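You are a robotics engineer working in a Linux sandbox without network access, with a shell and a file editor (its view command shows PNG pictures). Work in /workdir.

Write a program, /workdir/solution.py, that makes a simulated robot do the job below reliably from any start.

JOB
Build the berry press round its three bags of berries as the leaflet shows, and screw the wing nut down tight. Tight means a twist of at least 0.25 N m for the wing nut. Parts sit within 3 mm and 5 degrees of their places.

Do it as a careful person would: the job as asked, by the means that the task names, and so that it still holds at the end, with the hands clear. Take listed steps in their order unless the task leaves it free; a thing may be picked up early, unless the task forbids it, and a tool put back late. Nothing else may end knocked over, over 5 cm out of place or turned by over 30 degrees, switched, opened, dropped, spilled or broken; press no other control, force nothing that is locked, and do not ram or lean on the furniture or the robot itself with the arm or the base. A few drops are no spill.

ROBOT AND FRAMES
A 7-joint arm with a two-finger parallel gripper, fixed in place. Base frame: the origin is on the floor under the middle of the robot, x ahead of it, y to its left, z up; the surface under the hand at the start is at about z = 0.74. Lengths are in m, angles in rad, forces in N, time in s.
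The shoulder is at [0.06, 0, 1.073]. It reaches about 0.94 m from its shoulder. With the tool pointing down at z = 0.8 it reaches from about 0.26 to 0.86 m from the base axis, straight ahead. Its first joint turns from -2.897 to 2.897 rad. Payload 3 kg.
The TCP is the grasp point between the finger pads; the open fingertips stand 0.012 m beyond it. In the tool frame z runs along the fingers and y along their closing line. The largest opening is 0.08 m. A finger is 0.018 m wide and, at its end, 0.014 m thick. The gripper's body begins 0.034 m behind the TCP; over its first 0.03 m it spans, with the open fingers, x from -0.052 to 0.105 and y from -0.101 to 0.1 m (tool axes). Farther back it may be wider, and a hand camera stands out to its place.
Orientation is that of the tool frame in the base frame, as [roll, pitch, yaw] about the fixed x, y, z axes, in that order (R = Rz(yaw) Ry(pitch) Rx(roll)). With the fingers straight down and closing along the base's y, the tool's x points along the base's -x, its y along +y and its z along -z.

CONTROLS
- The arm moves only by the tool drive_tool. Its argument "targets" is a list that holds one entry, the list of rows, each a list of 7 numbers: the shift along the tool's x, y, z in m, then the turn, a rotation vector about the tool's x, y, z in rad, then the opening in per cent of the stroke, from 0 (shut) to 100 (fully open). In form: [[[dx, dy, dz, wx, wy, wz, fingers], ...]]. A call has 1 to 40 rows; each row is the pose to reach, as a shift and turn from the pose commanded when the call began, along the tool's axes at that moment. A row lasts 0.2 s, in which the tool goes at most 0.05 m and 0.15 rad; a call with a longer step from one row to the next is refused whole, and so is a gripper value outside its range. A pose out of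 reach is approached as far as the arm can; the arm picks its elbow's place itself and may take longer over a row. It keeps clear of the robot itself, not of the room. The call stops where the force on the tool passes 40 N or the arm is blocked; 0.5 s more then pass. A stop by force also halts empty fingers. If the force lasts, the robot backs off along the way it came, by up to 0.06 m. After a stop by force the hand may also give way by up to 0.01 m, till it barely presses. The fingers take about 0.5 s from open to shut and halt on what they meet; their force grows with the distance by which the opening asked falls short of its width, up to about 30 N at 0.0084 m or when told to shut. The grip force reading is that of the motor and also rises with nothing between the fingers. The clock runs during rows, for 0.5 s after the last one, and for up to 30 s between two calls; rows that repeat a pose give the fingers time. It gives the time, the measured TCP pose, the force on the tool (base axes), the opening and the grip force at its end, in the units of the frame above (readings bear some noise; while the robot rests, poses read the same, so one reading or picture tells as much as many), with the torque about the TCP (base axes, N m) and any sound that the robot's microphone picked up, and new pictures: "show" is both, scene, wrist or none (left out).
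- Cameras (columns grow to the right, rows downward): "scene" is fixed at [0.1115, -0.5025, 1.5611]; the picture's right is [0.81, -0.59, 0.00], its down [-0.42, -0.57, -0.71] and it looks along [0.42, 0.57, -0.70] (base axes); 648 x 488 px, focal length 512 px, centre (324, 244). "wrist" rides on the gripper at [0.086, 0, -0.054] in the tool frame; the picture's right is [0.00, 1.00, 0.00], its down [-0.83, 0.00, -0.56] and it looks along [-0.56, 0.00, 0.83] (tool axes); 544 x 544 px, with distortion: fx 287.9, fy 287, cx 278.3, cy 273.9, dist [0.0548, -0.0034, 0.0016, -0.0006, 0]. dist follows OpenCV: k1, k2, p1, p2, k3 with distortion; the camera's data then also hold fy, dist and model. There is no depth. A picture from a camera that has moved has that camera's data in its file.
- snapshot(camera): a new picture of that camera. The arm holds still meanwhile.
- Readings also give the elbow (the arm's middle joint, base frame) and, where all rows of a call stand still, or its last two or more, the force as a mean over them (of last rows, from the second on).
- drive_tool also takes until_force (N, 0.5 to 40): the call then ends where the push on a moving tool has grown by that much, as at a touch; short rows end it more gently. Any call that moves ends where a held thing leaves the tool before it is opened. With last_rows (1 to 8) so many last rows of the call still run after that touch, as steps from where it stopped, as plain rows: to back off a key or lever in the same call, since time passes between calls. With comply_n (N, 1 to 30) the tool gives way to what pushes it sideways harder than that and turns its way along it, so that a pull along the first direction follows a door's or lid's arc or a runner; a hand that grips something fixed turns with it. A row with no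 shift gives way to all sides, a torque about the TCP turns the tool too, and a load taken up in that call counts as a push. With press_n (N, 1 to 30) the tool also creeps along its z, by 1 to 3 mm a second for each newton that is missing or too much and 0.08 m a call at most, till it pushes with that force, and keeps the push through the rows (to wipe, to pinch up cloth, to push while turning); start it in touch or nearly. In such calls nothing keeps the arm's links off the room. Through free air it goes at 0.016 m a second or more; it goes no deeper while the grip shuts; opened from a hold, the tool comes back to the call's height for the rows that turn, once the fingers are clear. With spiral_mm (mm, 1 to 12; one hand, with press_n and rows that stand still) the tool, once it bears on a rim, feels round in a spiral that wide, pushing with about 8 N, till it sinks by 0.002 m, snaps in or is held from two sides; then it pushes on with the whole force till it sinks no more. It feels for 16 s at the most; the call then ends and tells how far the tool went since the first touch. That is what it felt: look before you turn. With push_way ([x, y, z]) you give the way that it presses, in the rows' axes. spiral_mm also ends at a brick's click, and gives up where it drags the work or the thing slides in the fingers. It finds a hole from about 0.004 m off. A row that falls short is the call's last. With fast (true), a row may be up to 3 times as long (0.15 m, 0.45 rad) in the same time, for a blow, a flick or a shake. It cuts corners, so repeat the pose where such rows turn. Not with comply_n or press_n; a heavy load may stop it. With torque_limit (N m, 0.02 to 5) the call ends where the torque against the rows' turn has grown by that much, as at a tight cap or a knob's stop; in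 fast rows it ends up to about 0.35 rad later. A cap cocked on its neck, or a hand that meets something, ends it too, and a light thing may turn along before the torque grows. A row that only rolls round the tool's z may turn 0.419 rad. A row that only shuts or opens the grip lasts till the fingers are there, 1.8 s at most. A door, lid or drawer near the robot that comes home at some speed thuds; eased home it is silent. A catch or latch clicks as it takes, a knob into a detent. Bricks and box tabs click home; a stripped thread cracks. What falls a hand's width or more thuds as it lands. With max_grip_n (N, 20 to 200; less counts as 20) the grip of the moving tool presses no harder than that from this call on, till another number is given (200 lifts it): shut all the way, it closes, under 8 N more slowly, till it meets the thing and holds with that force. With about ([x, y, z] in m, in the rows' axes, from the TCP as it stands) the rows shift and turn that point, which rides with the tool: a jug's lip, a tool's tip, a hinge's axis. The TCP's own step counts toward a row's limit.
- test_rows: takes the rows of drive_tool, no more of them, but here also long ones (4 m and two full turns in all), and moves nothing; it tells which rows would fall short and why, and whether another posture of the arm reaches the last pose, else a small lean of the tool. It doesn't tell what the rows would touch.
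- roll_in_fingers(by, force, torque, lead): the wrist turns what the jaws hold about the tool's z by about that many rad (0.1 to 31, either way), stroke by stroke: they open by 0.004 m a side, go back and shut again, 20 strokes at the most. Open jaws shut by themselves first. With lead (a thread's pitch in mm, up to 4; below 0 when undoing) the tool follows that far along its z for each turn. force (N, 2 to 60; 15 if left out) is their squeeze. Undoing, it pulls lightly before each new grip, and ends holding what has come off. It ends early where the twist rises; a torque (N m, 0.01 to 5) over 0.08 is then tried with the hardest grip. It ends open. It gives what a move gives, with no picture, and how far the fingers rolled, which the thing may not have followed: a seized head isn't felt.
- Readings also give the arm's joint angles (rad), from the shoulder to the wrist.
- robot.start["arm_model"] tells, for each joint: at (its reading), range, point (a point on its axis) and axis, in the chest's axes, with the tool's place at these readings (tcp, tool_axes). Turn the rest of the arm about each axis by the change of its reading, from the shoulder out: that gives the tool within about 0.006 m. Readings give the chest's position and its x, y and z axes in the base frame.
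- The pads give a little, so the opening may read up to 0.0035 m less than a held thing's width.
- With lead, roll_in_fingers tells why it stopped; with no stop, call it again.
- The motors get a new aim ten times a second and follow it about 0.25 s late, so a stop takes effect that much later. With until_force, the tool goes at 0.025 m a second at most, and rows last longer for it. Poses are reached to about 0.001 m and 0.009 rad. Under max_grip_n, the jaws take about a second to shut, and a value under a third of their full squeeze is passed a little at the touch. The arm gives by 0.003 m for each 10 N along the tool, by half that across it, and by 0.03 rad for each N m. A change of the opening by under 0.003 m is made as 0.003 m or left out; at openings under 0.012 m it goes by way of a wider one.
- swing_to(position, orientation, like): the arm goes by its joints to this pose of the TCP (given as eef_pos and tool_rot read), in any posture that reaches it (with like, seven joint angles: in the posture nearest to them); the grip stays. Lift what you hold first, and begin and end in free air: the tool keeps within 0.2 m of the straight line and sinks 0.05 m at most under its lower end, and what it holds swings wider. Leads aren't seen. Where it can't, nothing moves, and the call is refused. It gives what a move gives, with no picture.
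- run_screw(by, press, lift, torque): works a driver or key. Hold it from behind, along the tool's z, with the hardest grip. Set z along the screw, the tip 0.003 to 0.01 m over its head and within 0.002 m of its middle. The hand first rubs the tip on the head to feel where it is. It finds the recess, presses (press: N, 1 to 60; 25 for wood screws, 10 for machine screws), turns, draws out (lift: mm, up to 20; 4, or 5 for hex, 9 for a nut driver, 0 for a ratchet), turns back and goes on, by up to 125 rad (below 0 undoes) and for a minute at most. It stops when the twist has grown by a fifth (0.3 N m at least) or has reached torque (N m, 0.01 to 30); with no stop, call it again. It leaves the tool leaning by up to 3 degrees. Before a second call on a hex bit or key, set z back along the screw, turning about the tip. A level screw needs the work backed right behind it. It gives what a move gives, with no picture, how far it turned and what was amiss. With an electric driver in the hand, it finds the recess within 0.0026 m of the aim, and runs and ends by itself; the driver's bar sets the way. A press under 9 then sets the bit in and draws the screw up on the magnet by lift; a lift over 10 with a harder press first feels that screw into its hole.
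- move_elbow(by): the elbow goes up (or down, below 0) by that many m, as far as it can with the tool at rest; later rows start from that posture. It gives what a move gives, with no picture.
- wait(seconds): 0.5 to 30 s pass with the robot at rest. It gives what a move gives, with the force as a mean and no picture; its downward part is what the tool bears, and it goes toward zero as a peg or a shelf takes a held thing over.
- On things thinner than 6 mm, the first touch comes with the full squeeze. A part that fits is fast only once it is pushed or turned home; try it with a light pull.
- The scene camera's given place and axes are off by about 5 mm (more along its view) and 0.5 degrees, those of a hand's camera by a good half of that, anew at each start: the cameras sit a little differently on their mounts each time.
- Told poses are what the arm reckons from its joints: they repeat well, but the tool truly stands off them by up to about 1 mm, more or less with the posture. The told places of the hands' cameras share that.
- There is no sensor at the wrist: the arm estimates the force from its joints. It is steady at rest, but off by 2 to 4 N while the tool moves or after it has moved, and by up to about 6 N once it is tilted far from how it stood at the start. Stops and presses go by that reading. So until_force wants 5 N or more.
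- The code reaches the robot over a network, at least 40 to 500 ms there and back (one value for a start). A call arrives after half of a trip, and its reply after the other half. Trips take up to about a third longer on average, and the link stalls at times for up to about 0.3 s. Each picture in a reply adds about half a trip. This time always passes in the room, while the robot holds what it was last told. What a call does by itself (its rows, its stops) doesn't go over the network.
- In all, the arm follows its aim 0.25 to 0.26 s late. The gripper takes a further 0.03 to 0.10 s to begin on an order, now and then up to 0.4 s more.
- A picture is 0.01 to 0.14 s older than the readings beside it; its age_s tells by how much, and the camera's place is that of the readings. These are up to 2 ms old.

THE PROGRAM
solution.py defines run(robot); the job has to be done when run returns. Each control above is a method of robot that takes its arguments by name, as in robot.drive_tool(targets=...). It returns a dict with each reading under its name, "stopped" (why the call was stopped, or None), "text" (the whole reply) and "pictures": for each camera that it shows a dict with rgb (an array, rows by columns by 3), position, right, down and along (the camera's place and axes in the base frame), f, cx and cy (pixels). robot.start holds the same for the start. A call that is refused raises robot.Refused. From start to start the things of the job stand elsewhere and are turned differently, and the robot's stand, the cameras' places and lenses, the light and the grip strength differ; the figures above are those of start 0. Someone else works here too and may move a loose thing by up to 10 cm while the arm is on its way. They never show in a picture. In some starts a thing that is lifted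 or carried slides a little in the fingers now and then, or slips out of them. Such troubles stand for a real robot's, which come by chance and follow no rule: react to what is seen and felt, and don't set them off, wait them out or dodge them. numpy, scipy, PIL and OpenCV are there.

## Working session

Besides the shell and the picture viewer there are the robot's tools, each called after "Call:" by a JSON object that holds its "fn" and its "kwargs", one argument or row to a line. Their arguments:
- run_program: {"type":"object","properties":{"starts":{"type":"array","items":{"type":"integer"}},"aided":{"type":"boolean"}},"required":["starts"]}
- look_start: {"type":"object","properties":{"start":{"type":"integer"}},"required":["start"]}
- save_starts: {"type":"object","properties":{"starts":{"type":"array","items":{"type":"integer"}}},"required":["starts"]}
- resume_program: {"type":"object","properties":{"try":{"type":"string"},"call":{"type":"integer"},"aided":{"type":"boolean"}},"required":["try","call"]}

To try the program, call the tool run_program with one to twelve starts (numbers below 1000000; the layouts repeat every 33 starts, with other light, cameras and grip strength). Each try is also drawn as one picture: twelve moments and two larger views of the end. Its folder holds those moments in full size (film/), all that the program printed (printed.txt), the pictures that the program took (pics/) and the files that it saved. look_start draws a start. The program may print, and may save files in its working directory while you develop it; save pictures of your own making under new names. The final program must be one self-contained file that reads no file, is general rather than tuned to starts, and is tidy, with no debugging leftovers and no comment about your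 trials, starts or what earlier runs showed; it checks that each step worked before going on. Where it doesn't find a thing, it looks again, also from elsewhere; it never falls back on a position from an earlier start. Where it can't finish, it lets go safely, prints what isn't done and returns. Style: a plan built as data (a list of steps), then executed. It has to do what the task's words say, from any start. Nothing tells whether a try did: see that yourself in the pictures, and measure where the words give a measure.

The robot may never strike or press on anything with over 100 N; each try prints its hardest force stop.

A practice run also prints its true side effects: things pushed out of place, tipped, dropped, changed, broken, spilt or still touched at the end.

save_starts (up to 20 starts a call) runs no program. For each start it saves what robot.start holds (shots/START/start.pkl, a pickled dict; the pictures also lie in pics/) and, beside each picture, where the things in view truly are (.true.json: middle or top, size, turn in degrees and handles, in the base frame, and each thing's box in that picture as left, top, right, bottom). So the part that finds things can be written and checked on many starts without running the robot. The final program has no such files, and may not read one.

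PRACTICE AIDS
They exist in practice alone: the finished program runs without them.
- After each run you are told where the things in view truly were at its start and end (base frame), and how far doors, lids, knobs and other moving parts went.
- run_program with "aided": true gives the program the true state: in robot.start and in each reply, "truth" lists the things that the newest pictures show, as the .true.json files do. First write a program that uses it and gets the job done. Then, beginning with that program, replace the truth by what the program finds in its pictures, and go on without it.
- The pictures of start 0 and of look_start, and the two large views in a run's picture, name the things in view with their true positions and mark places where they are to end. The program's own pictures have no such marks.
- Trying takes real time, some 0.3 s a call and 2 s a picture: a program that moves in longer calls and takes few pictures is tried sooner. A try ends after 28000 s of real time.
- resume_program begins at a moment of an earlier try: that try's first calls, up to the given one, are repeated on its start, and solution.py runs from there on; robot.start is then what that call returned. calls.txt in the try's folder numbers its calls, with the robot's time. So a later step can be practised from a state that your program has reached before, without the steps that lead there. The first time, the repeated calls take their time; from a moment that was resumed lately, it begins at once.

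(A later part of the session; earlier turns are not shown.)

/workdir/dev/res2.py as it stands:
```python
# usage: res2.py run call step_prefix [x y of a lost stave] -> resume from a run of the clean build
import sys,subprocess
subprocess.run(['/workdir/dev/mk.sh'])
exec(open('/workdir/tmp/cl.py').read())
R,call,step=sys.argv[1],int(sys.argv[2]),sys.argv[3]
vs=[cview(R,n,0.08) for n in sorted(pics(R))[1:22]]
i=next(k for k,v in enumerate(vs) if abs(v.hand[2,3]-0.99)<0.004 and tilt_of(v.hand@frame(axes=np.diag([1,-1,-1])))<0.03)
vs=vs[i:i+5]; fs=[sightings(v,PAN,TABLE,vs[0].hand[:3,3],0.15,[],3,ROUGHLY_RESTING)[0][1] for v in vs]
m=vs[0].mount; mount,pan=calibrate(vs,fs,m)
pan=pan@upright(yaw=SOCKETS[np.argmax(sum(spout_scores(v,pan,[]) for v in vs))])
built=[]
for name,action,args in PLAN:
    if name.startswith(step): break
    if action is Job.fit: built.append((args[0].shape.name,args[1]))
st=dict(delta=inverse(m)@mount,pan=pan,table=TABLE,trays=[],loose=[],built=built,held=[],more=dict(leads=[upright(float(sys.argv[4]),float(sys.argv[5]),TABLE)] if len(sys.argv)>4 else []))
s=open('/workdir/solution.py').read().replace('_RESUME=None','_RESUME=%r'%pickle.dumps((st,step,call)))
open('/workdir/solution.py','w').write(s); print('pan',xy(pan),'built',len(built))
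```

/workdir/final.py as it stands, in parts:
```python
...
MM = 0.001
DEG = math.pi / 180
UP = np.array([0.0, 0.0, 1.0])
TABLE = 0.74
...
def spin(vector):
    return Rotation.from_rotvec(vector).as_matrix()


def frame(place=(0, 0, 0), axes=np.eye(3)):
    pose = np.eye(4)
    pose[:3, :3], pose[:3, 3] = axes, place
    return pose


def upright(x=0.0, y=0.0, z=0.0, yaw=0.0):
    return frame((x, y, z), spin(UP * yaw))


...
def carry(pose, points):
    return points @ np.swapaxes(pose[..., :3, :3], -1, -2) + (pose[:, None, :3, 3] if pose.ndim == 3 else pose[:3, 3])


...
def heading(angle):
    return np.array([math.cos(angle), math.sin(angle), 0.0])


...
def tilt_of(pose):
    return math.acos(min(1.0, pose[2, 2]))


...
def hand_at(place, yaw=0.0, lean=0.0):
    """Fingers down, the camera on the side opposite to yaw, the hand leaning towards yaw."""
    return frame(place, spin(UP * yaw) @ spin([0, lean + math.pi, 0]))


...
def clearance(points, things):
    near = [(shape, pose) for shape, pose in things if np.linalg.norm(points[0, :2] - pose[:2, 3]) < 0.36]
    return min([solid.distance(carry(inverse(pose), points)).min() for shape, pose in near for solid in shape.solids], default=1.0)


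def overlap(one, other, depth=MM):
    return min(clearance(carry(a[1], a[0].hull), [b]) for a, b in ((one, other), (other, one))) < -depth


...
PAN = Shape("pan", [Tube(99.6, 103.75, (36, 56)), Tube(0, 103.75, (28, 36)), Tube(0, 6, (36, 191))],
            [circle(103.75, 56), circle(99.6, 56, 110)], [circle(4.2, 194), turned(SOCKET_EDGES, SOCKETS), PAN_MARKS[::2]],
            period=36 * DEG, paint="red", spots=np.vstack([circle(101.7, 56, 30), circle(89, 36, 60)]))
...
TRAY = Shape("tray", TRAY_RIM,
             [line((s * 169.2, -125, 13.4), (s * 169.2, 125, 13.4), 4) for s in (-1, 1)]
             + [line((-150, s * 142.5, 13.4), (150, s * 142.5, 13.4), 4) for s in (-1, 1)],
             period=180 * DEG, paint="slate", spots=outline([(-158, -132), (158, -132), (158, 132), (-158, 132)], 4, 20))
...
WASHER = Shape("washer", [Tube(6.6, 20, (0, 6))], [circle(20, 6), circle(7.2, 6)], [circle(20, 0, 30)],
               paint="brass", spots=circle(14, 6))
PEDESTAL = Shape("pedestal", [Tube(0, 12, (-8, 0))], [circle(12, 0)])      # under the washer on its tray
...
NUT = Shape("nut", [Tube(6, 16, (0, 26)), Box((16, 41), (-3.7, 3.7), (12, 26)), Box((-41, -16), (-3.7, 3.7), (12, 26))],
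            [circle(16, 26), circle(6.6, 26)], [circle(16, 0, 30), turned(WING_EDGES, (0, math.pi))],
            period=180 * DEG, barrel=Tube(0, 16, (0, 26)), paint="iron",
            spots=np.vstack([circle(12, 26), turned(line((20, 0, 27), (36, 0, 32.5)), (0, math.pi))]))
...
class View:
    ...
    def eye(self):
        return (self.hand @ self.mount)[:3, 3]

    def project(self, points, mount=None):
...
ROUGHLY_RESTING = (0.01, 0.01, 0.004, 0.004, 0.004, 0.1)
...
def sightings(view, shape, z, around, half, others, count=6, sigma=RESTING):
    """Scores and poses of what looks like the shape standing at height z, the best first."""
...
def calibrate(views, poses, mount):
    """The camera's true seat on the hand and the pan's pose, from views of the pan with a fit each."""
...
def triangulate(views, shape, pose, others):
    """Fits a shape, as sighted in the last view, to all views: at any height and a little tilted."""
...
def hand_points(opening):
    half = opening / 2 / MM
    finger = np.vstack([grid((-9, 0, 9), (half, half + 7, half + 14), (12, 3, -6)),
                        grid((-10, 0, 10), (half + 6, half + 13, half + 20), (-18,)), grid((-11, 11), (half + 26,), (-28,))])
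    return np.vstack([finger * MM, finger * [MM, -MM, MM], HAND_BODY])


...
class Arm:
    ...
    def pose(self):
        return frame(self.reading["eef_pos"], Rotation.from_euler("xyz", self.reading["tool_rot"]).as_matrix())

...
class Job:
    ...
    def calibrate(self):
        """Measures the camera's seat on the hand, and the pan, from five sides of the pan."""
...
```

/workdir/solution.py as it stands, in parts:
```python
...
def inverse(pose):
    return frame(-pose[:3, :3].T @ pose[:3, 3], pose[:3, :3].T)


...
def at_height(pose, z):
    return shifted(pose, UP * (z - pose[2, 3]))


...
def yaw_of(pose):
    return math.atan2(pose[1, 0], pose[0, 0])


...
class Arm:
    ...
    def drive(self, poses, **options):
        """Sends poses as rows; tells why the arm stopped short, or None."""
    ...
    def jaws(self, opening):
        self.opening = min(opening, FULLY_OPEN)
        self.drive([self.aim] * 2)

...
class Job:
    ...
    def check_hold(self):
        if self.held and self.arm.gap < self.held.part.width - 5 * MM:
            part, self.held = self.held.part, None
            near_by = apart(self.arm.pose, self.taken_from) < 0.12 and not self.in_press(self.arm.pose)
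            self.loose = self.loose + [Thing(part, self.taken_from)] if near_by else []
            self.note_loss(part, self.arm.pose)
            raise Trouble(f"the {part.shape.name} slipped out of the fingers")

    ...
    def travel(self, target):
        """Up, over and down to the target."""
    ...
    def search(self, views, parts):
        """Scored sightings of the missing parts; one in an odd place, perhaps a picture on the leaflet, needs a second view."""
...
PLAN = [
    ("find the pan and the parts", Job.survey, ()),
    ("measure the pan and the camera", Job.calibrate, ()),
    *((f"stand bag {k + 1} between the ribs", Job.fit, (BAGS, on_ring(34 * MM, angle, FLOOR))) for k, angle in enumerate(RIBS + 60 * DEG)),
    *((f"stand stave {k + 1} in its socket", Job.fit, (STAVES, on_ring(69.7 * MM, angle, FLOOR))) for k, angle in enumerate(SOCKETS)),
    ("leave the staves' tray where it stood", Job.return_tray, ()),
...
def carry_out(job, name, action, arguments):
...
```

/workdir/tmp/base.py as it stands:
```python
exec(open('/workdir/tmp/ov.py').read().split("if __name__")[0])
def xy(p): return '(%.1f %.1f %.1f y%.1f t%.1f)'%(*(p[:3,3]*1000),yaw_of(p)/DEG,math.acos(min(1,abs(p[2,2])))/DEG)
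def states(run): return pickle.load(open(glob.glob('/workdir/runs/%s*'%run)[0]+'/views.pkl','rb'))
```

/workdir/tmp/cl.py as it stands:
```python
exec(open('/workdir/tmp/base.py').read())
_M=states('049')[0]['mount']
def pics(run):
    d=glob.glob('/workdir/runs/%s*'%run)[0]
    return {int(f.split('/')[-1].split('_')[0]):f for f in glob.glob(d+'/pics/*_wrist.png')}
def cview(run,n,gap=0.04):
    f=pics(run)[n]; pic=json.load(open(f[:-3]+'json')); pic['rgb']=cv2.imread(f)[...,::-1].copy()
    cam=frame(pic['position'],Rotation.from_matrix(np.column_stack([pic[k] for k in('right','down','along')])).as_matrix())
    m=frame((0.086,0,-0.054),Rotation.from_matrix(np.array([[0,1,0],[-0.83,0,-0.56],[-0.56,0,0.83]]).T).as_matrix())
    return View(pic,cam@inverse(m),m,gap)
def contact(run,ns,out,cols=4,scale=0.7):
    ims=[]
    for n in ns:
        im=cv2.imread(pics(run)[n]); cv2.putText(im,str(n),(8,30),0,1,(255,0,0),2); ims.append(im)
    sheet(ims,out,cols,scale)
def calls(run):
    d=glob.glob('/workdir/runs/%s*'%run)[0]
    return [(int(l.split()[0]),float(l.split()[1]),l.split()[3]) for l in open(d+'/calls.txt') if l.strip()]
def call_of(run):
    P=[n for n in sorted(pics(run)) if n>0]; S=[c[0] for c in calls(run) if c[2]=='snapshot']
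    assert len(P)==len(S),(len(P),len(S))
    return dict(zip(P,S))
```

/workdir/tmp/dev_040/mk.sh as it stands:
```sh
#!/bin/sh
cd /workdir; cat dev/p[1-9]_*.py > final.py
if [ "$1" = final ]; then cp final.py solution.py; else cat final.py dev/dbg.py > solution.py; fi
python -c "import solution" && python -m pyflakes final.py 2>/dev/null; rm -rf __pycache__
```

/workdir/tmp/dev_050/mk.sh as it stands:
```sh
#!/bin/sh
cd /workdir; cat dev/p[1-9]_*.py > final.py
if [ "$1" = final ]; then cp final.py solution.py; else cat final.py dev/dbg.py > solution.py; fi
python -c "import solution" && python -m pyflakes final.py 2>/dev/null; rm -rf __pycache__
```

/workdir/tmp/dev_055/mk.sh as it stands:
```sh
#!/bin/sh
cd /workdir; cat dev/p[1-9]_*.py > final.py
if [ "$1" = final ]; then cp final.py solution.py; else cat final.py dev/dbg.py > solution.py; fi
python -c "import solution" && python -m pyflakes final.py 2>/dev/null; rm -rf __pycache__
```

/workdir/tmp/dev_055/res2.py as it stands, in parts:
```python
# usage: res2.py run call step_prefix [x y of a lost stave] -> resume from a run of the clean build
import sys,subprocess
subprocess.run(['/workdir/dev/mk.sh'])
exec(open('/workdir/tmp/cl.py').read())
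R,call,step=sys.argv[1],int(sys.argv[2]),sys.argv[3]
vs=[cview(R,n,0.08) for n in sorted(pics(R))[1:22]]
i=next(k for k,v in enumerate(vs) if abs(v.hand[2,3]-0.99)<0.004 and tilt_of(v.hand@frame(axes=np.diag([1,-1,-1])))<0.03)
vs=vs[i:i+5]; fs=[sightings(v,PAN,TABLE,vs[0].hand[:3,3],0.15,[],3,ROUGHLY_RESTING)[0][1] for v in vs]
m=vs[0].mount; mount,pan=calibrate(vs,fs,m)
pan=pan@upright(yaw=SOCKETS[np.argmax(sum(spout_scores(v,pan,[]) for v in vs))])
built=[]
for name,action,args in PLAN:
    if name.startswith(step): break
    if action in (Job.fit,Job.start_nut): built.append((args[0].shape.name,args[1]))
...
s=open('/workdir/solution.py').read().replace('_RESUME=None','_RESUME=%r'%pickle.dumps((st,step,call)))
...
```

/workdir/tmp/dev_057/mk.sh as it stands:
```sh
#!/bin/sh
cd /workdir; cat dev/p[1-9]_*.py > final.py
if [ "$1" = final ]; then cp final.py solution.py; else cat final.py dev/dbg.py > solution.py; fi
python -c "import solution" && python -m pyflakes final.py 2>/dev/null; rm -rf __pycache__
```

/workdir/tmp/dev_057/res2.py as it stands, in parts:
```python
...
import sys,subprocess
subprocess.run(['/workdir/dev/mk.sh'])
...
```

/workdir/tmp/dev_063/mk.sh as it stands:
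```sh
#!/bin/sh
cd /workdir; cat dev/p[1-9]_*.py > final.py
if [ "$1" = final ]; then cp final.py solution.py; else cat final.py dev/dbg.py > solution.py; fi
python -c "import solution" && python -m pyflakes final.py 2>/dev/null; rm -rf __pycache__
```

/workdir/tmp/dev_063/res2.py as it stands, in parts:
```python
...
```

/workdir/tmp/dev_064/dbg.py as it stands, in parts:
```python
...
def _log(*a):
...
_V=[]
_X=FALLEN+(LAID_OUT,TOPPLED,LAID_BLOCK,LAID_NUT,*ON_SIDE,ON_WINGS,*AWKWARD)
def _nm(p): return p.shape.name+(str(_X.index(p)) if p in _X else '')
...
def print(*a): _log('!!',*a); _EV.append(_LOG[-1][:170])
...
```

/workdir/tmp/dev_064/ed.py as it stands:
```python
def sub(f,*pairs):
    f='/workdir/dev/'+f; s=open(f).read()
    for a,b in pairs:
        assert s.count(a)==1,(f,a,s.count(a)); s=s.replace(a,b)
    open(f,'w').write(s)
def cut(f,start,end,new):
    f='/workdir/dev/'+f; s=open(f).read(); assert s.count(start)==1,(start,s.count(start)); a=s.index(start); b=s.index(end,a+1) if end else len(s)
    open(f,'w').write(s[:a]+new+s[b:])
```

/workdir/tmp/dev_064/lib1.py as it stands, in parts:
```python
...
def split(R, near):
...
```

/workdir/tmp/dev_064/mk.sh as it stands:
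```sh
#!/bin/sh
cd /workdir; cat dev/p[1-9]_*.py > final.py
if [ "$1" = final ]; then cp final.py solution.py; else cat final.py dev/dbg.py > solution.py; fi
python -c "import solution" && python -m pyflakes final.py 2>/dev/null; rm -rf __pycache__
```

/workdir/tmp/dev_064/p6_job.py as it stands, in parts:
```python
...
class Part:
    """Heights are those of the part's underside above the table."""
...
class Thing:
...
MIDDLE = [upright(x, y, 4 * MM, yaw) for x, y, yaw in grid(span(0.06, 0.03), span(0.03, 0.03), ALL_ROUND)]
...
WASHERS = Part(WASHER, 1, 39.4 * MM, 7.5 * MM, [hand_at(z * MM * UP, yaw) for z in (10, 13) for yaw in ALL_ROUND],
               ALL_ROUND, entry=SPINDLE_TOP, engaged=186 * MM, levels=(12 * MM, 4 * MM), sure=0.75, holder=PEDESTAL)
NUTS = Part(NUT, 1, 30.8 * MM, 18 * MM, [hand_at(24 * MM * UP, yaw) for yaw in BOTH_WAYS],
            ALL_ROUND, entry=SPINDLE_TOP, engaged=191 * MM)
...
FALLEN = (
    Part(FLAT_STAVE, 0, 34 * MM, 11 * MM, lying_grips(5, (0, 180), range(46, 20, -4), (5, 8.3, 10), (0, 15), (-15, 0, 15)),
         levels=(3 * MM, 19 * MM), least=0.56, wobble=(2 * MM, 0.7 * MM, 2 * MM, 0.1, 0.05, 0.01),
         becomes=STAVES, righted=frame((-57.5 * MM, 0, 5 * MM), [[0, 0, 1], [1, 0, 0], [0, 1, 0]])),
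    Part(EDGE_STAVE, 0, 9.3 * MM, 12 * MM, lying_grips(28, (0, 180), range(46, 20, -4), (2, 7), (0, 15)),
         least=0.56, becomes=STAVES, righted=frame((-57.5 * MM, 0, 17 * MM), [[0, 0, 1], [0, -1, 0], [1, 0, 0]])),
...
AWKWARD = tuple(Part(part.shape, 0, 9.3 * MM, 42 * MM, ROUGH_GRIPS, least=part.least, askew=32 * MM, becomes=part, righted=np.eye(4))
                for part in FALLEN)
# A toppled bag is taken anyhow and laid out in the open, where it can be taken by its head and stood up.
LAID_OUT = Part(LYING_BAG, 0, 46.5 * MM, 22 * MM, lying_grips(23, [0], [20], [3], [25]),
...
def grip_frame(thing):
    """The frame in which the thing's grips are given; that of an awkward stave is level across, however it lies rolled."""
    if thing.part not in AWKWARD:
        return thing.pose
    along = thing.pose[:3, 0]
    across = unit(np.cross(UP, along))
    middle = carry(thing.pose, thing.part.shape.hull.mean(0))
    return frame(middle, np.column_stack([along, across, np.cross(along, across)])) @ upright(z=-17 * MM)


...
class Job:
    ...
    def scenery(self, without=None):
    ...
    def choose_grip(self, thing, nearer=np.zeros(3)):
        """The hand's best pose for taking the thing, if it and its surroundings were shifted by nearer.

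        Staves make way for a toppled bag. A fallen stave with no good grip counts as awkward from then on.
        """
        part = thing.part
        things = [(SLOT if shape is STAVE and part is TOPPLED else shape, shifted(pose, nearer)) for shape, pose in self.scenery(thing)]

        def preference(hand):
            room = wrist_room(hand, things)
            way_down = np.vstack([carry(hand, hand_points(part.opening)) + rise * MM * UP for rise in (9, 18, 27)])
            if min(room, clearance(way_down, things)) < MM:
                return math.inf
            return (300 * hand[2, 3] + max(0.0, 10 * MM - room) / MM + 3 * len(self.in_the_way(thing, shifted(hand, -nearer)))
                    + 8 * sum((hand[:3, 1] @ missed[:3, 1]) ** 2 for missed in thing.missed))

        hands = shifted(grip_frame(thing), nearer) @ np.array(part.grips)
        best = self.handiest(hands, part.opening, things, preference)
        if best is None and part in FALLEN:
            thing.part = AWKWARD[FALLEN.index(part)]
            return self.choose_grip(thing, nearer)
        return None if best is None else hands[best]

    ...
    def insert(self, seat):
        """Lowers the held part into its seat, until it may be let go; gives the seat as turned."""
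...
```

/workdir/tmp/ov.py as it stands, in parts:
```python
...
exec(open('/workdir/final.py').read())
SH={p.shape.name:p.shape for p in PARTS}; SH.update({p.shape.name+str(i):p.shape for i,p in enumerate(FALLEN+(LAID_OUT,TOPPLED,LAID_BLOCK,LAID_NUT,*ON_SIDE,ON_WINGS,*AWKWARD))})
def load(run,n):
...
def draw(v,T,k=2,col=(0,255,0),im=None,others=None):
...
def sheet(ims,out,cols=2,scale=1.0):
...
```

View /workdir/tmp/o.png

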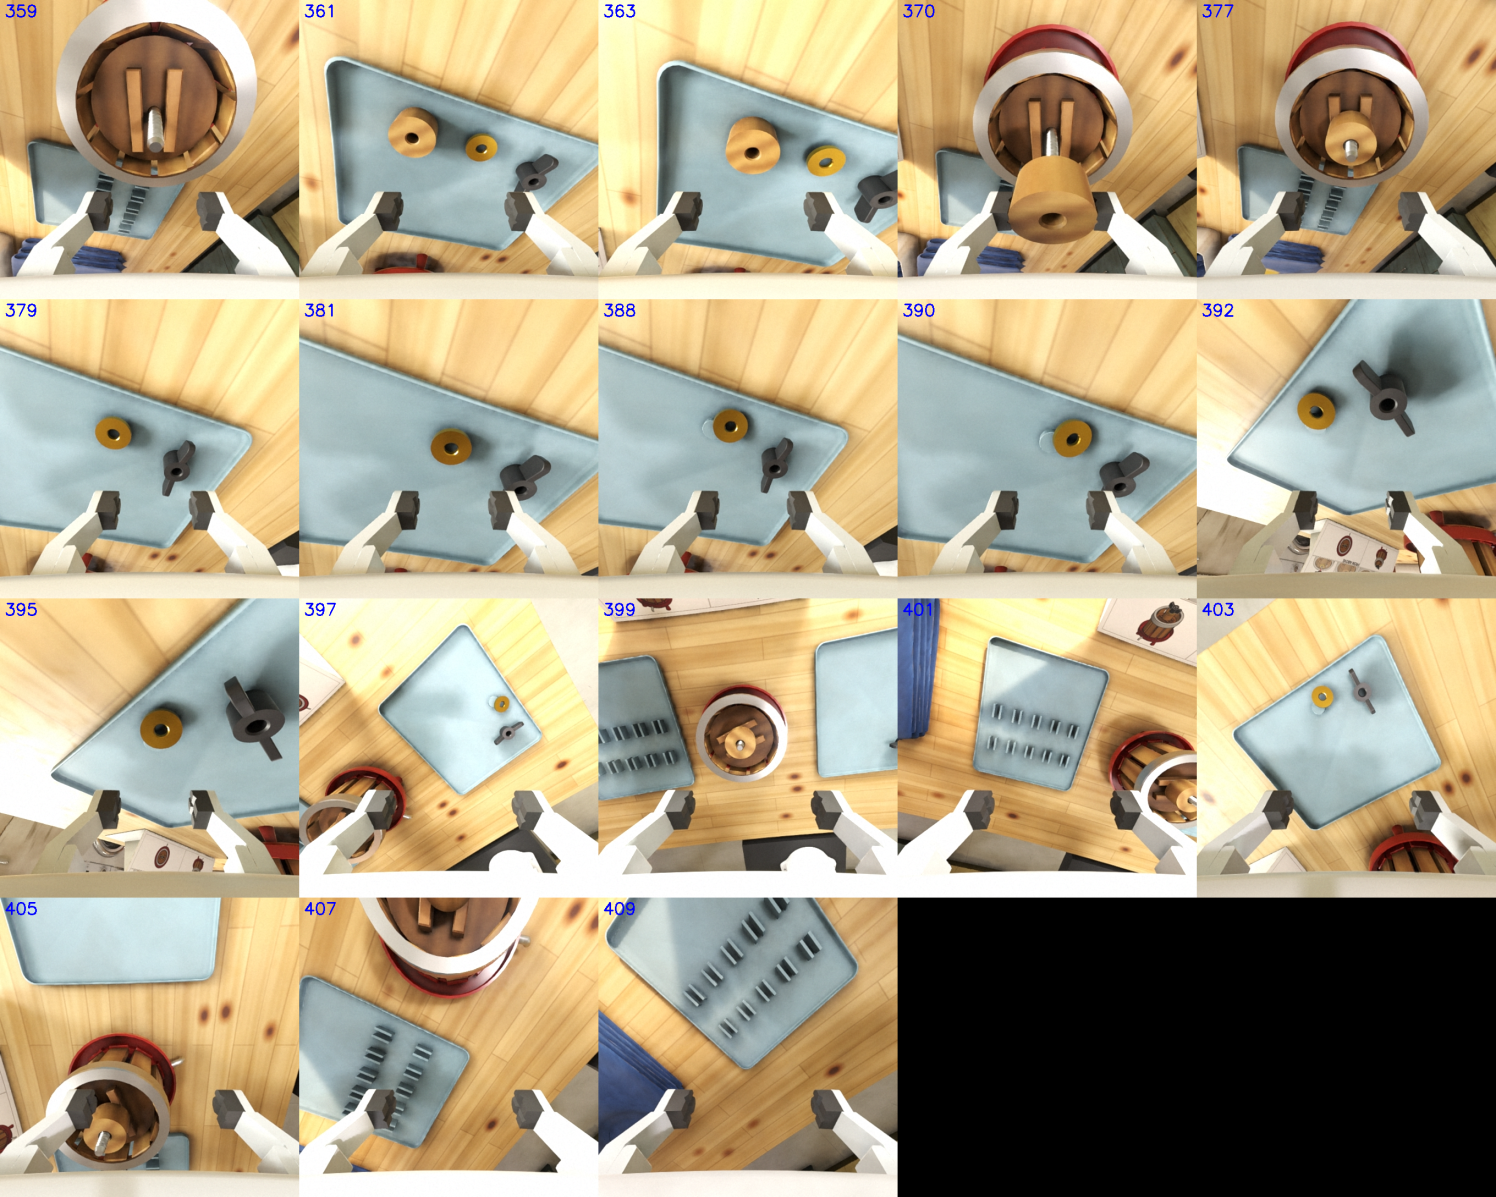

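```bash
cd /workdir; export OMP_NUM_THREADS=1; cat > tmp/a.py <<'EOF'
exec(open('/workdir/tmp/cl.py').read())
R='065_start176'
vs=[cview(R,n,0.08) for n in sorted(pics(R))[1:22]]
i=next(k for k,v in enumerate(vs) if abs(v.hand[2,3]-0.99)<0.004 and tilt_of(v.hand@frame(axes=np.diag([1,-1,-1])))<0.03)
vs=vs[i:i+5]; fs=[sightings(v,PAN,TABLE,vs[0].hand[:3,3],0.15,[],3,ROUGHLY_RESTING)[0][1] for v in vs]
mount,pan=calibrate(vs,fs,vs[0].mount)
def V(n):
    v=cview(R,n,0.047); v.mount=mount; return v
def fit(ns,z):
    views=[V(n) for n in ns]
    g=[p for _,p in sightings(views[-1],WASHER,z,views[-1].hand[:3,3],0.05,[],2)]
    return max([triangulate(views,WASHER,p,[]) for p in g],key=lambda f:f[0]),views
(s,p0),_=fit([379,381],0.752); print(s,xy(p0))
out=[]
for ns in ([388,390],[392,395],[388,390,392,395]):
    (s,p),views=fit(ns,0.748); print(ns,s,xy(p),p[:3,2].round(3),[xy(v.hand) for v in views])
tray=max(sightings(V(403),TRAY,TABLE,V(403).eye,0.25,[],3),key=lambda s:s[0])[1]; print('tray',xy(tray))
nut=sightings(V(392),NUT,0.744,V(392).eye,0.2,[],3)[0][1]; print('nut',xy(nut))
pickle.dump((p0,p,tray,nut,pan),open('tmp/w176.pkl','wb'))
ims=[]
for v in views:
    im=draw(v,[(WASHER,p),(PEDESTAL,p0)],4); u=(v.project(p[:3,3])*4).astype(int); ims.append(im[u[1]-250:u[1]+250,u[0]-250:u[0]+250])
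sheet(ims,'tmp/o.png',4,0.8)
EOF
python tmp/a.py
```

```text
0.8687377956657515 (556.7 -271.3 751.2 y0.0 t0.8)
[388, 390] 0.8690033195127091 (540.0 -283.6 749.2 y-0.9 t15.4) [-0.231 -0.133  0.964] ['(513.7 -286.8 861.5 y-70.1 t0.2)', '(556.4 -271.2 831.8 y-70.1 t0.2)']
[392, 395] 0.881882890912081 (540.8 -282.9 748.8 y-1.1 t16.3) [-0.237 -0.15   0.96 ] ['(503.0 -256.0 858.1 y-130.2 t15.6)', '(537.2 -285.6 831.3 y-130.3 t15.8)']
[388, 390, 392, 395] 0.8685797329973961 (540.1 -283.7 749.7 y-0.9 t15.3) [-0.231 -0.127  0.965] ['(513.7 -286.8 861.5 y-70.1 t0.2)', '(556.4 -271.2 831.8 y-70.1 t0.2)', '(503.0 -256.0 858.1 y-130.2 t15.6)', '(537.2 -285.6 831.3 y-130.3 t15.8)']
tray (563.4 -176.5 740.0 y1.8 t0.0)
nut (471.2 -254.3 744.0 y92.1 t0.0)
```

```bash
cd /workdir; export OMP_NUM_THREADS=1; sed -n 90,200p dev/dbg.py; cat tmp/stress.py; grep -n "AWKWARD" dev/p6_job.py
```

```text
                if d>=_D['left']:
                    _drive(s,list(poses[:k])+[between(at,p,_D['left']/d)]); _D['left']=None; _D['count']+=1
                    s.opening=j.held.part.width+0.005; _drive(s,[s.aim]*2); s.jaws(0.0)
                    print('DROP',j.held.part.shape.name,'up %.0f aside %.0f'%((s.pose[2,3]-(j.taken_from@inverse(j.held.pose))[2,3])/MM,apart(s.pose@j.held.pose,j.taken_from)/MM))
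                    return _drive(s,poses[k:]) if s.gap>j.held.part.width-5*MM else 'dropped'
                _D['left']-=d; at=p
    return _drive(s,poses,**o)
Arm.drive=_drive2
_run=run
def run(robot):
    t=_tm.process_time()
    try:
        rob=_Rob(robot)
        if _RESUME:
            st,step,call=_pk.loads(_RESUME); _N[0]=call
            rob.start={**rob.wait(seconds=0.5),'pictures':rob.snapshot(camera='wrist')['pictures']}
            while not PLAN[0][0].startswith(step): PLAN.pop(0)
            init=Job.__init__
            def init2(j,r):
                init(j,r); P={_nm(p):p for p in PARTS+_X}; T=lambda L:[Thing(P[n],p) for n,p in L]
                j.arm.mount,j.pan,_,j.trays,j.loose,j.built=st['mount'] if 'mount' in st else j.arm.mount@st['delta'],st['pan'],st['table'],st['trays'],T(st['loose']),T(st['built'])
                j.held=(T(st['held'])+[None])[0]; j.arm.opening=0.0 if j.held else j.arm.gap
                m=st.get('more',{}); j.occupied=m.get('occupied'); j.leads=m.get('leads',[m['dropped_at']] if m.get('dropped_at') is not None else []); j.holders=[(SLOT,p) for p in m.get('slots',[])]+[({'slot':SLOT,'pedestal':PEDESTAL}[n],p) for n,p in m.get('holders',[])]
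            Job.__init__=init2
        while _STOP and any(p[0].startswith(_STOP) for p in PLAN): PLAN.pop()
        _run(rob)
    except Exception: _EV.append(_tb.format_exc()[-700:]); _log(_tb.format_exc())
    open('all.txt','w').write('\n'.join(_ALL)+'\n'); open('log.txt','w').write('\n'.join(_LOG)+'\n'); _pk.dump(_V,open('views.pkl','wb'))
    _print('\n'.join(_EV[-6:])); _print('cpu %.0f'%(_tm.process_time()-t))
_DROP=(dict(bag=0.2,stave=0.25),4); _STOP="put the hoop"
95:AWKWARD = tuple(Part(part.shape, 0, 9.3 * MM, 42 * MM, ROUGH_GRIPS, least=part.least, askew=32 * MM, becomes=part, righted=np.eye(4))
106:    if thing.part not in AWKWARD:
445:        if part in FALLEN + AWKWARD:
526:            thing.part = AWKWARD[FALLEN.index(part)]
656:        if part in AWKWARD:     # it may have turned in the jaws, so it is looked for anew
```

```bash
cd /workdir; export OMP_NUM_THREADS=1
python - <<'EOF'
import sys; sys.path.insert(0,'dev')
from ed import *
sub('p6_job.py',
 ('''# A toppled bag is taken anyhow''','''# So is a washer that leans on something, with a level hand.
LEANING = Part(WASHER, 0, 39.4 * MM, 7 * MM, [hand_at(z * MM * UP, yaw * DEG) for z in (6, 8, 10, 13) for yaw in range(0, 360, 5)],
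               sure=0.75, becomes=WASHERS, righted=np.eye(4), spots=MIDDLE)
LAST_RESORT = {part.becomes: part for part in (*AWKWARD, LEANING)}
# A toppled bag is taken anyhow'''),
 ('''    """The frame in which the thing's grips are given; that of an awkward stave is level across, however it lies rolled."""
    if thing.part not in AWKWARD:
''','''    """The frame in which the thing's grips are given; that of an awkward stave is level across, however it lies rolled."""
    if thing.part is LEANING:
        return frame(thing.pose[:3, 3])
    if thing.part not in AWKWARD:
'''),
 ('''A fallen stave with no good grip counts as awkward from then on.''','''A fallen stave or a washer with no good grip is given rougher ones.'''),
 ('''        if best is None and part in FALLEN:
            thing.part = AWKWARD[FALLEN.index(part)]
''','''        if best is None and part in LAST_RESORT:
            thing.part = LAST_RESORT[part]
'''))
sub('dbg.py',('ON_WINGS,*AWKWARD)','ON_WINGS,*AWKWARD,LEANING)'))
EOF
sed -i 's/ON_WINGS,\*AWKWARD))/ON_WINGS,*AWKWARD,LEANING))/' tmp/ov.py
dev/mk.sh; cat > tmp/a.py <<'EOF'
exec(open('/workdir/tmp/base.py').read())
p0,p,tray,nut,pan=pickle.load(open('tmp/w176.pkl','rb'))
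j=Job.__new__(Job); j.pan=pan; j.trays=[tray]; j.built=[]; j.held=None; j.holders=[(PEDESTAL,upright(*p0[:2,3],0.752))]
class A: aim=hand_at((0.55,-0.27,0.85),-70*DEG)
j.arm=A()
t=Thing(WASHERS,p); j.loose=[t,Thing(NUTS,nut)]
import time; t0=time.time(); h=j.choose_grip(t); print(t.part is LEANING, h is not None and xy(h), time.time()-t0)
if h is not None: print(clearance(carry(h,hand_points(t.part.opening)),j.scenery(t)))
# all leaning poses
for d in (13,17,21,25,29):
    row=''
    for a in range(0,360,15):
        tilt=math.asin(8/(20+d-12)) if d<32 else 0
        ax=heading(a*DEG); pose=frame(np.array([*p0[:2,3],0.744])+d*MM*ax+20*MM*math.sin(tilt)*UP,spin(np.cross(UP,ax)*tilt))
        t=Thing(WASHERS,pose); j.loose=[t,Thing(NUTS,nut)]
        if overlap((WASHER,pose),(TRAY,tray)): row+='_'; continue
        h=j.choose_grip(t); row+='X' if h is None else 'L' if t.part is LEANING else '.'
    print(d,row)
EOF
python tmp/a.py
```

```text
True (540.1 -283.7 757.7 y60.0 t0.0) 0.17104148864746094
0.004389686917776109
13 ........................
17 ........................
21 ........................
25 ..............LL.___.LLL
29 .............LLL_____LLL
```

```bash
cd /workdir; export OMP_NUM_THREADS=1
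python dev/res2.py 065_start176 348 'put the washer'
cat > tmp/loopdrop.py <<'EOF'

def _loopdrop(job,part,count,where):
    r=np.random.default_rng(int(abs(job.pan[0,3])*1e7)); ok=0
    for k in range(count):
        if not carry_out(job,'fetch %d'%k,Job.fetch,(part,)): print('FAILED after',k,'drops'); return
        target=where(job,r)
        try:
            job.travel(target@inverse(job.held.pose) if target[3,3] else at_height(job.arm.aim,0))
            a=job.arm; a.opening=part.width+0.005; a.drive([a.aim]*2); a.jaws(0.0); _log('DROP',k,_xy(target)); job.taken_from=at_height(target,0.744); job.check_hold()
        except Trouble as t: pass
    print('ALL',count,'drops recovered')
_PED=[None]
def _over_pedestal(job,r):
    if _PED[0] is None: _PED[0]=next((p for s,p in job.holders if s is PEDESTAL),None)
    if _PED[0] is None: _PED[0]=upright(0.5567,-0.2713,0.752); job.holders=[h for h in job.holders if h[0] is not PEDESTAL]+[(PEDESTAL,_PED[0])]
    now=job.arm.pose@job.held.pose
    return frame(_PED[0][:3,3]+r.uniform(8,26)*MM*heading(r.uniform(0,6.28))+r.uniform(8,50)*MM*UP,upright(yaw=yaw_of(now))[:3,:3])
EOF
cat tmp/loopdrop.py >> solution.py
cat >> solution.py <<'EOF'
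def _first(job):
    job.holders=[(PEDESTAL,upright(0.5567,-0.2713,0.752))]
    _loopdrop(job,WASHERS,25,_over_pedestal)
_i=next(k for k,p in enumerate(PLAN) if p[0].startswith('put the washer'))
PLAN.insert(_i,('put the washer: drops',_first,()))
_STOP="start the wing"
EOF
```

```text
pan (558.4 156.8 740.0 y-159.0 t0.0) built 16
```

Call:
{"fn": "resume_program", "kwargs": {
  "try": "065_start176",
  "call": 348
}}

```text
start 176: the program ran to its end; ended at 1539 s after 433 calls; force stops 0; side effects: none; picture: runs/066_start176/film.png
truly, at the start (base frame, m): berry press pan middle [0.545, 0.151, 0.837], turned -69.0 degrees; muslin berry bag middle [0.673, 0.568, 0.783], turned -87.0 degrees; muslin berry bag middle [0.678, 0.478, 0.783], turned -87.0 degrees; muslin berry bag middle [0.683, 0.388, 0.783], turned -87.0 degrees; press stave middle [0.493, 0.568, 0.801], turned -87.0 degrees; press stave middle [0.496, 0.518, 0.801], turned -87.0 degrees; press stave middle [0.498, 0.468, 0.801], turned -87.0 degrees; press stave middle [0.501, 0.418, 0.801], turned -87.0 degrees; press stave middle [0.504, 0.368, 0.801], turned -87.0 degrees; press stave middle [0.578, 0.572, 0.801], turned -87.0 degrees; press stave middle [0.58, 0.522, 0.801], turned -87.0 degrees; press stave middle [0.583, 0.473, 0.801], turned -87.0 degrees; press stave middle [0.586, 0.423, 0.801], turned -87.0 degrees; press stave middle [0.589, 0.373, 0.801], turned -87.0 degrees; basket hoop middle [0.631, -0.13, 0.754], turned -88.0 degrees; pressing board middle [0.47, -0.118, 0.758], turned -88.0 degrees
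truly, at the end (base frame, m): berry press pan middle [0.545, 0.151, 0.837], turned -69.0 degrees; muslin berry bag middle [0.532, 0.177, 0.815], turned 44.0 degrees; press stave middle [0.556, 0.226, 0.833], turned -87.0 degrees; press stave middle [0.627, 0.138, 0.833], turned -15.0 degrees; press stave middle [0.562, 0.086, 0.833], turned -87.0 degrees; press stave middle [0.521, 0.097, 0.833], turned -123.0 degrees; press stave middle [0.493, 0.131, 0.833], turned -159.0 degrees; press stave middle [0.493, 0.173, 0.834], turned -15.0 degrees; press stave middle [0.515, 0.21, 0.833], turned -51.0 degrees; press stave middle [0.597, 0.214, 0.833], turned -123.0 degrees; press stave middle [0.624, 0.181, 0.833], turned -159.0 degrees; press stave middle [0.603, 0.102, 0.833], turned 129.0 degrees; basket hoop middle [0.558, 0.156, 0.884], turned -88.0 degrees; pressing board middle [0.56, 0.157, 0.868], turned -69.0 degrees; pressing block middle [0.559, 0.157, 0.897], turned -87.0 degrees; thrust washer middle [0.559, 0.157, 0.915], turned -55.0 degrees
[762 1505s] !! ALL 25 drops recovered
[781 1539s] !! The press is built and the wing nut is tight.
cpu 30
```

```bash
cd /workdir; grep -E "DROP|took|stood|!!|close|stop" runs/066_start176/log.txt | grep -v until_force | cut -c1-130 | sed 's/ hand .*//' | head -100
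```

```text
[349 0s]   stop {'seconds': 0.5} [0.5144, -0.2877, 0.8616] F [-1.0, 1.8, 0.0] T [-0.01, -0.06, 0.04] gap 0.0464  
[360 709s]   close True washer (541.2 -282.7 748.4 y-2.5 t17.4)
[366 721s]   took washer13 (541.2 -282.7 758.4 y-120.0 t0.0) gap 38.6
[374 735s] stood (560.8 -147.1 744.0 y21.9 t0.0)
[378 742s]   close True washer (561.3 -147.4 744.0 y21.9 t0.0)
[382 748s]   took washer (561.3 -147.4 757.0 y-98.1 t0.0) gap 38.1
[385 755s] DROP 0 (552.1 -263.9 791.6 y22.2 t0.0)
[389 760s]   close True washer (552.5 -263.5 751.0 y22.2 t0.0)
[393 768s]   took washer (552.5 -263.5 761.0 y-87.8 t0.0) gap 38.6
[396 774s] DROP 1 (563.6 -246.7 770.7 y22.5 t0.0)
[400 780s]   close True washer (560.8 -249.7 747.0 y22.2 t6.3)
[404 787s]   took washer (560.9 -248.3 759.9 y-87.6 t6.3) gap 38.9
[407 793s] DROP 2 (568.0 -262.9 765.7 y22.3 t0.0)
[415 809s]   close True washer (573.4 -263.1 751.2 y21.1 t17.6)
[420 820s]   took washer (575.8 -261.3 760.8 y-148.4 t17.6) gap 39.2
[423 826s] DROP 3 (542.0 -276.3 787.1 y21.2 t0.0)
[427 832s]   close True washer (542.4 -274.6 749.7 y22.7 t18.6)
[432 844s]   took washer (538.3 -275.2 762.0 y-178.4 t18.6) gap 38.9
[433 844s]   stop {} [0.538, -0.2746, 0.9011] F [-2.1, 0.3, -1.8] T [0.07, -0.43, -0.11] gap 0.0 stopped in row 4: the held thing 
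[441 862s]   close True washer (573.7 -220.0 744.0 y22.7 t0.0)
[445 869s]   close True washer (572.9 -220.1 744.0 y22.7 t0.0)
[451 879s]   took washer (572.9 -220.1 757.0 y-167.3 t0.0) gap 38.1
[454 885s] DROP 5 (549.6 -278.9 793.8 y22.6 t0.0)
[462 901s]   close True washer (523.1 -297.0 744.0 y22.6 t0.0)
[466 909s]   close True washer (522.7 -298.9 744.0 y22.6 t0.0)
[470 916s]   took washer (522.7 -298.9 757.0 y92.6 t0.0) gap 38.1
[473 921s] DROP 6 (545.6 -273.2 793.0 y22.5 t0.0)
[481 940s]   close True washer (505.8 -267.3 744.0 y22.5 t0.0)
[485 946s]   close True washer (506.5 -268.0 744.0 y22.5 t0.0)
[490 956s]   took washer (506.5 -268.0 757.0 y152.5 t0.0) gap 38.9
[493 962s] DROP 7 (542.1 -268.0 761.8 y22.5 t0.0)
[497 969s]   close True washer (540.6 -267.9 751.0 y25.0 t16.7)
[504 983s]   took washer (537.3 -266.2 763.4 y174.6 t16.7) gap 38.9
[507 989s] DROP 8 (579.3 -258.5 764.5 y24.9 t0.0)
[511 997s]   close True washer (577.6 -258.7 749.8 y24.6 t14.4)
[516 1007s]   took washer (580.4 -257.1 762.4 y-124.5 t14.4) gap 38.6
[519 1013s] DROP 9 (555.2 -251.2 774.2 y24.6 t0.0)
[523 1019s]   close True washer (555.1 -251.4 747.8 y25.1 t9.9)
[528 1031s]   took washer (553.6 -249.7 760.7 y-65.4 t9.9) gap 38.9
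[531 1037s] DROP 10 (579.9 -265.3 764.6 y25.3 t0.0)
[539 1054s]   close True washer (579.1 -266.8 750.5 y26.0 t14.8)
[544 1066s]   took washer (582.3 -265.9 763.1 y-143.7 t14.8) gap 38.6
[547 1072s] DROP 11 (545.6 -272.7 777.1 y26.1 t0.0)
[555 1088s]   close True washer (517.3 -272.9 745.9 y26.0 t3.7)
[559 1094s]   close True washer (518.0 -273.2 744.0 y26.0 t0.0)
[563 1101s]   took washer (518.0 -273.2 757.0 y136.0 t0.0) gap 38.1
[566 1107s] DROP 12 (554.1 -286.6 781.8 y26.3 t0.0)
[574 1128s]   close True washer (547.1 -312.5 751.5 y23.9 t18.4)
[578 1136s]   close True washer (547.9 -312.8 751.3 y24.2 t19.1)
[583 1147s]   took washer (547.6 -308.5 763.5 y74.4 t19.1) gap 38.6
[586 1153s] DROP 13 (560.7 -295.1 760.9 y24.2 t0.0)
[590 1159s]   close True washer (561.2 -295.3 746.7 y24.2 t5.6)
[597 1170s]   took washer (561.9 -296.4 759.6 y84.1 t5.6) gap 38.1
[600 1176s] DROP 14 (556.7 -281.6 780.9 y23.9 t0.0)
[608 1196s]   close True washer (557.5 -288.5 752.0 y24.5 t8.4)
[613 1208s]   took washer (558.9 -289.1 761.9 y103.9 t8.4) gap 38.9
[616 1214s] DROP 15 (537.4 -258.6 769.1 y24.5 t0.0)
[620 1220s]   close True washer (538.9 -258.6 748.5 y26.3 t14.8)
[625 1232s]   took washer (536.1 -257.0 761.0 y165.9 t14.8) gap 38.3
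[628 1238s] DROP 16 (555.0 -288.5 783.9 y26.2 t0.0)
[632 1246s]   close True washer (554.3 -287.3 749.0 y24.0 t15.9)
[637 1256s]   took washer (553.4 -290.7 761.5 y-104.9 t15.9) gap 38.6
[640 1263s] DROP 17 (565.4 -277.2 780.4 y23.9 t0.0)
[644 1269s]   close True washer (566.2 -277.6 750.9 y26.8 t20.0)
[649 1281s]   took washer (569.8 -280.2 763.1 y-55.6 t20.0) gap 38.9
[652 1288s] DROP 18 (569.2 -252.5 774.1 y26.9 t0.0)
[656 1295s]   close True washer (568.3 -251.4 746.5 y26.7 t6.3)
[661 1305s]   took washer (569.4 -250.4 759.4 y-113.1 t6.3) gap 39.2
[664 1311s] DROP 19 (544.5 -250.0 786.2 y26.5 t0.0)
[668 1317s]   close True washer (541.3 -253.2 746.9 y27.1 t8.4)
[673 1329s]   took washer (539.5 -252.8 759.7 y-33.4 t8.4) gap 38.9
[676 1334s] DROP 20 (544.6 -271.7 792.7 y27.0 t0.0)
[684 1353s]   close True washer (505.7 -267.5 745.7 y27.1 t4.5)
[688 1359s]   close True washer (506.7 -267.9 744.0 y27.1 t0.0)
[692 1366s]   took washer (506.7 -267.9 757.0 y157.1 t0.0) gap 38.9
[695 1372s] DROP 21 (571.6 -283.8 792.3 y27.1 t0.0)
[703 1391s]   close True washer (606.5 -308.2 751.4 y24.8 t17.8)
[707 1399s]   close True washer (607.4 -309.2 750.6 y25.2 t18.2)
[714 1414s]   took washer13 (607.4 -309.2 756.6 y155.0 t0.0) gap 38.6
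[722 1430s] stood (501.8 -179.0 744.0 y101.9 t0.0)
[724 1432s]   stop {'position': [0.5233985196003164, -0.18778128775848577, 1.153], 'orientation': [3.141592653589793, 2.2204460492
[728 1444s]   close True washer (502.4 -178.9 744.0 y101.9 t0.0)
[733 1452s]   took washer (502.4 -178.9 757.0 y-108.1 t0.0) gap 38.3
[736 1459s] DROP 22 (566.7 -293.0 778.2 y102.0 t0.0)
[740 1464s]   close True washer (567.7 -296.2 748.3 y101.7 t10.0)
[748 1480s]   took washer (568.5 -298.3 761.1 y-88.4 t10.0) gap 38.9
[751 1486s] DROP 23 (556.2 -250.4 767.5 y101.8 t0.0)
[755 1492s]   close True washer (556.5 -250.7 747.4 y101.8 t7.2)
[759 1499s]   took washer (556.0 -249.1 760.3 y-88.3 t7.2) gap 39.4
[762 1505s] DROP 24 (535.5 -269.5 798.2 y101.7 t0.0)
[762 1505s] !! ALL 25 drops recovered
[766 1512s]   close True washer (535.9 -270.9 749.0 y100.6 t14.7)
[771 1522s]   took washer (532.6 -270.5 761.6 y-168.3 t14.7) gap 38.6
[781 1539s] !! The press is built and the wing nut is tight.
```

```bash
cd /workdir; python - <<'EOF'
import glob,re,collections,os
C=collections.Counter(); n=0; rows=[]
for d in sorted(glob.glob('runs/*')):
    try: src=open(d+'/solution.py').read()
    except: continue
    if re.search(r'^_DROP=\(',src,re.M) or '_loopdrop' in src or re.search(r'^_RESUME=b',src,re.M): continue
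    k=int(d.split('/')[1][:3])
    if k<20: continue
    t=open(d+'/log.txt').read() if os.path.exists(d+'/log.txt') else open(d+'/printed.txt').read()
    n+=1
    s=re.findall(r'the (\w+(?: \w+)?) slipped',t)
    for x in s: C[x]+=1
    bad='Not done' in t
    if s or bad: rows.append((d.split('/')[1],s,'FAIL' if bad else ''))
print(n,C)
for r in rows: print(*r)
EOF
```

```text
126 Counter({'stave': 26, 'bag': 8, 'hoop': 6, 'washer': 5, 'board': 5, 'nut': 4})
021_start2 [] FAIL
021_start3 ['stave'] FAIL
021_start4 [] FAIL
021_start6 ['stave', 'stave', 'stave'] FAIL
021_start7 [] FAIL
022_start10 ['bag'] 
022_start11 [] FAIL
022_start17 [] FAIL
022_start18 [] FAIL
022_start19 ['hoop'] 
027_start23 ['washer'] 
027_start25 ['board'] 
027_start26 ['bag', 'nut', 'nut'] 
027_start27 ['stave'] 
027_start31 [] FAIL
027_start32 ['bag', 'stave'] FAIL
032_start105 ['stave'] 
032_start107 [] FAIL
037_start113 [] FAIL
037_start119 ['stave'] FAIL
037_start120 ['bag', 'nut'] 
037_start122 ['stave'] 
037_start123 ['stave'] 
040_start126 ['stave'] 
040_start129 ['stave'] 
040_start130 ['stave', 'board', 'washer'] FAIL
040_start134 ['stave'] 
040_start136 ['nut'] FAIL
051_start138 ['bag', 'stave'] FAIL
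051_start144 ['bag', 'hoop'] 
051_start145 ['stave', 'hoop'] FAIL
051_start146 ['stave', 'stave'] FAIL
057_start150 ['bag'] 
057_start151 ['stave', 'stave', 'washer'] 
057_start157 ['bag'] FAIL
057_start158 ['stave', 'stave', 'hoop'] 
058_start150 ['hoop', 'hoop'] 
058_start156 [] FAIL
058_start157 ['stave'] 
063_start167 ['stave'] 
063_start172 ['board', 'board', 'washer'] 
065_start173 ['stave'] 
065_start175 ['stave'] 
065_start176 ['washer'] FAIL
065_start180 ['board'] 
```

```bash
cd /workdir; dev/mk.sh; echo '_DROP=(dict(bag=0.2,stave=0.45),6); _STOP="put the hoop"' >> solution.py; cp -r dev tmp/dev_067
```

```text
(no output)
```

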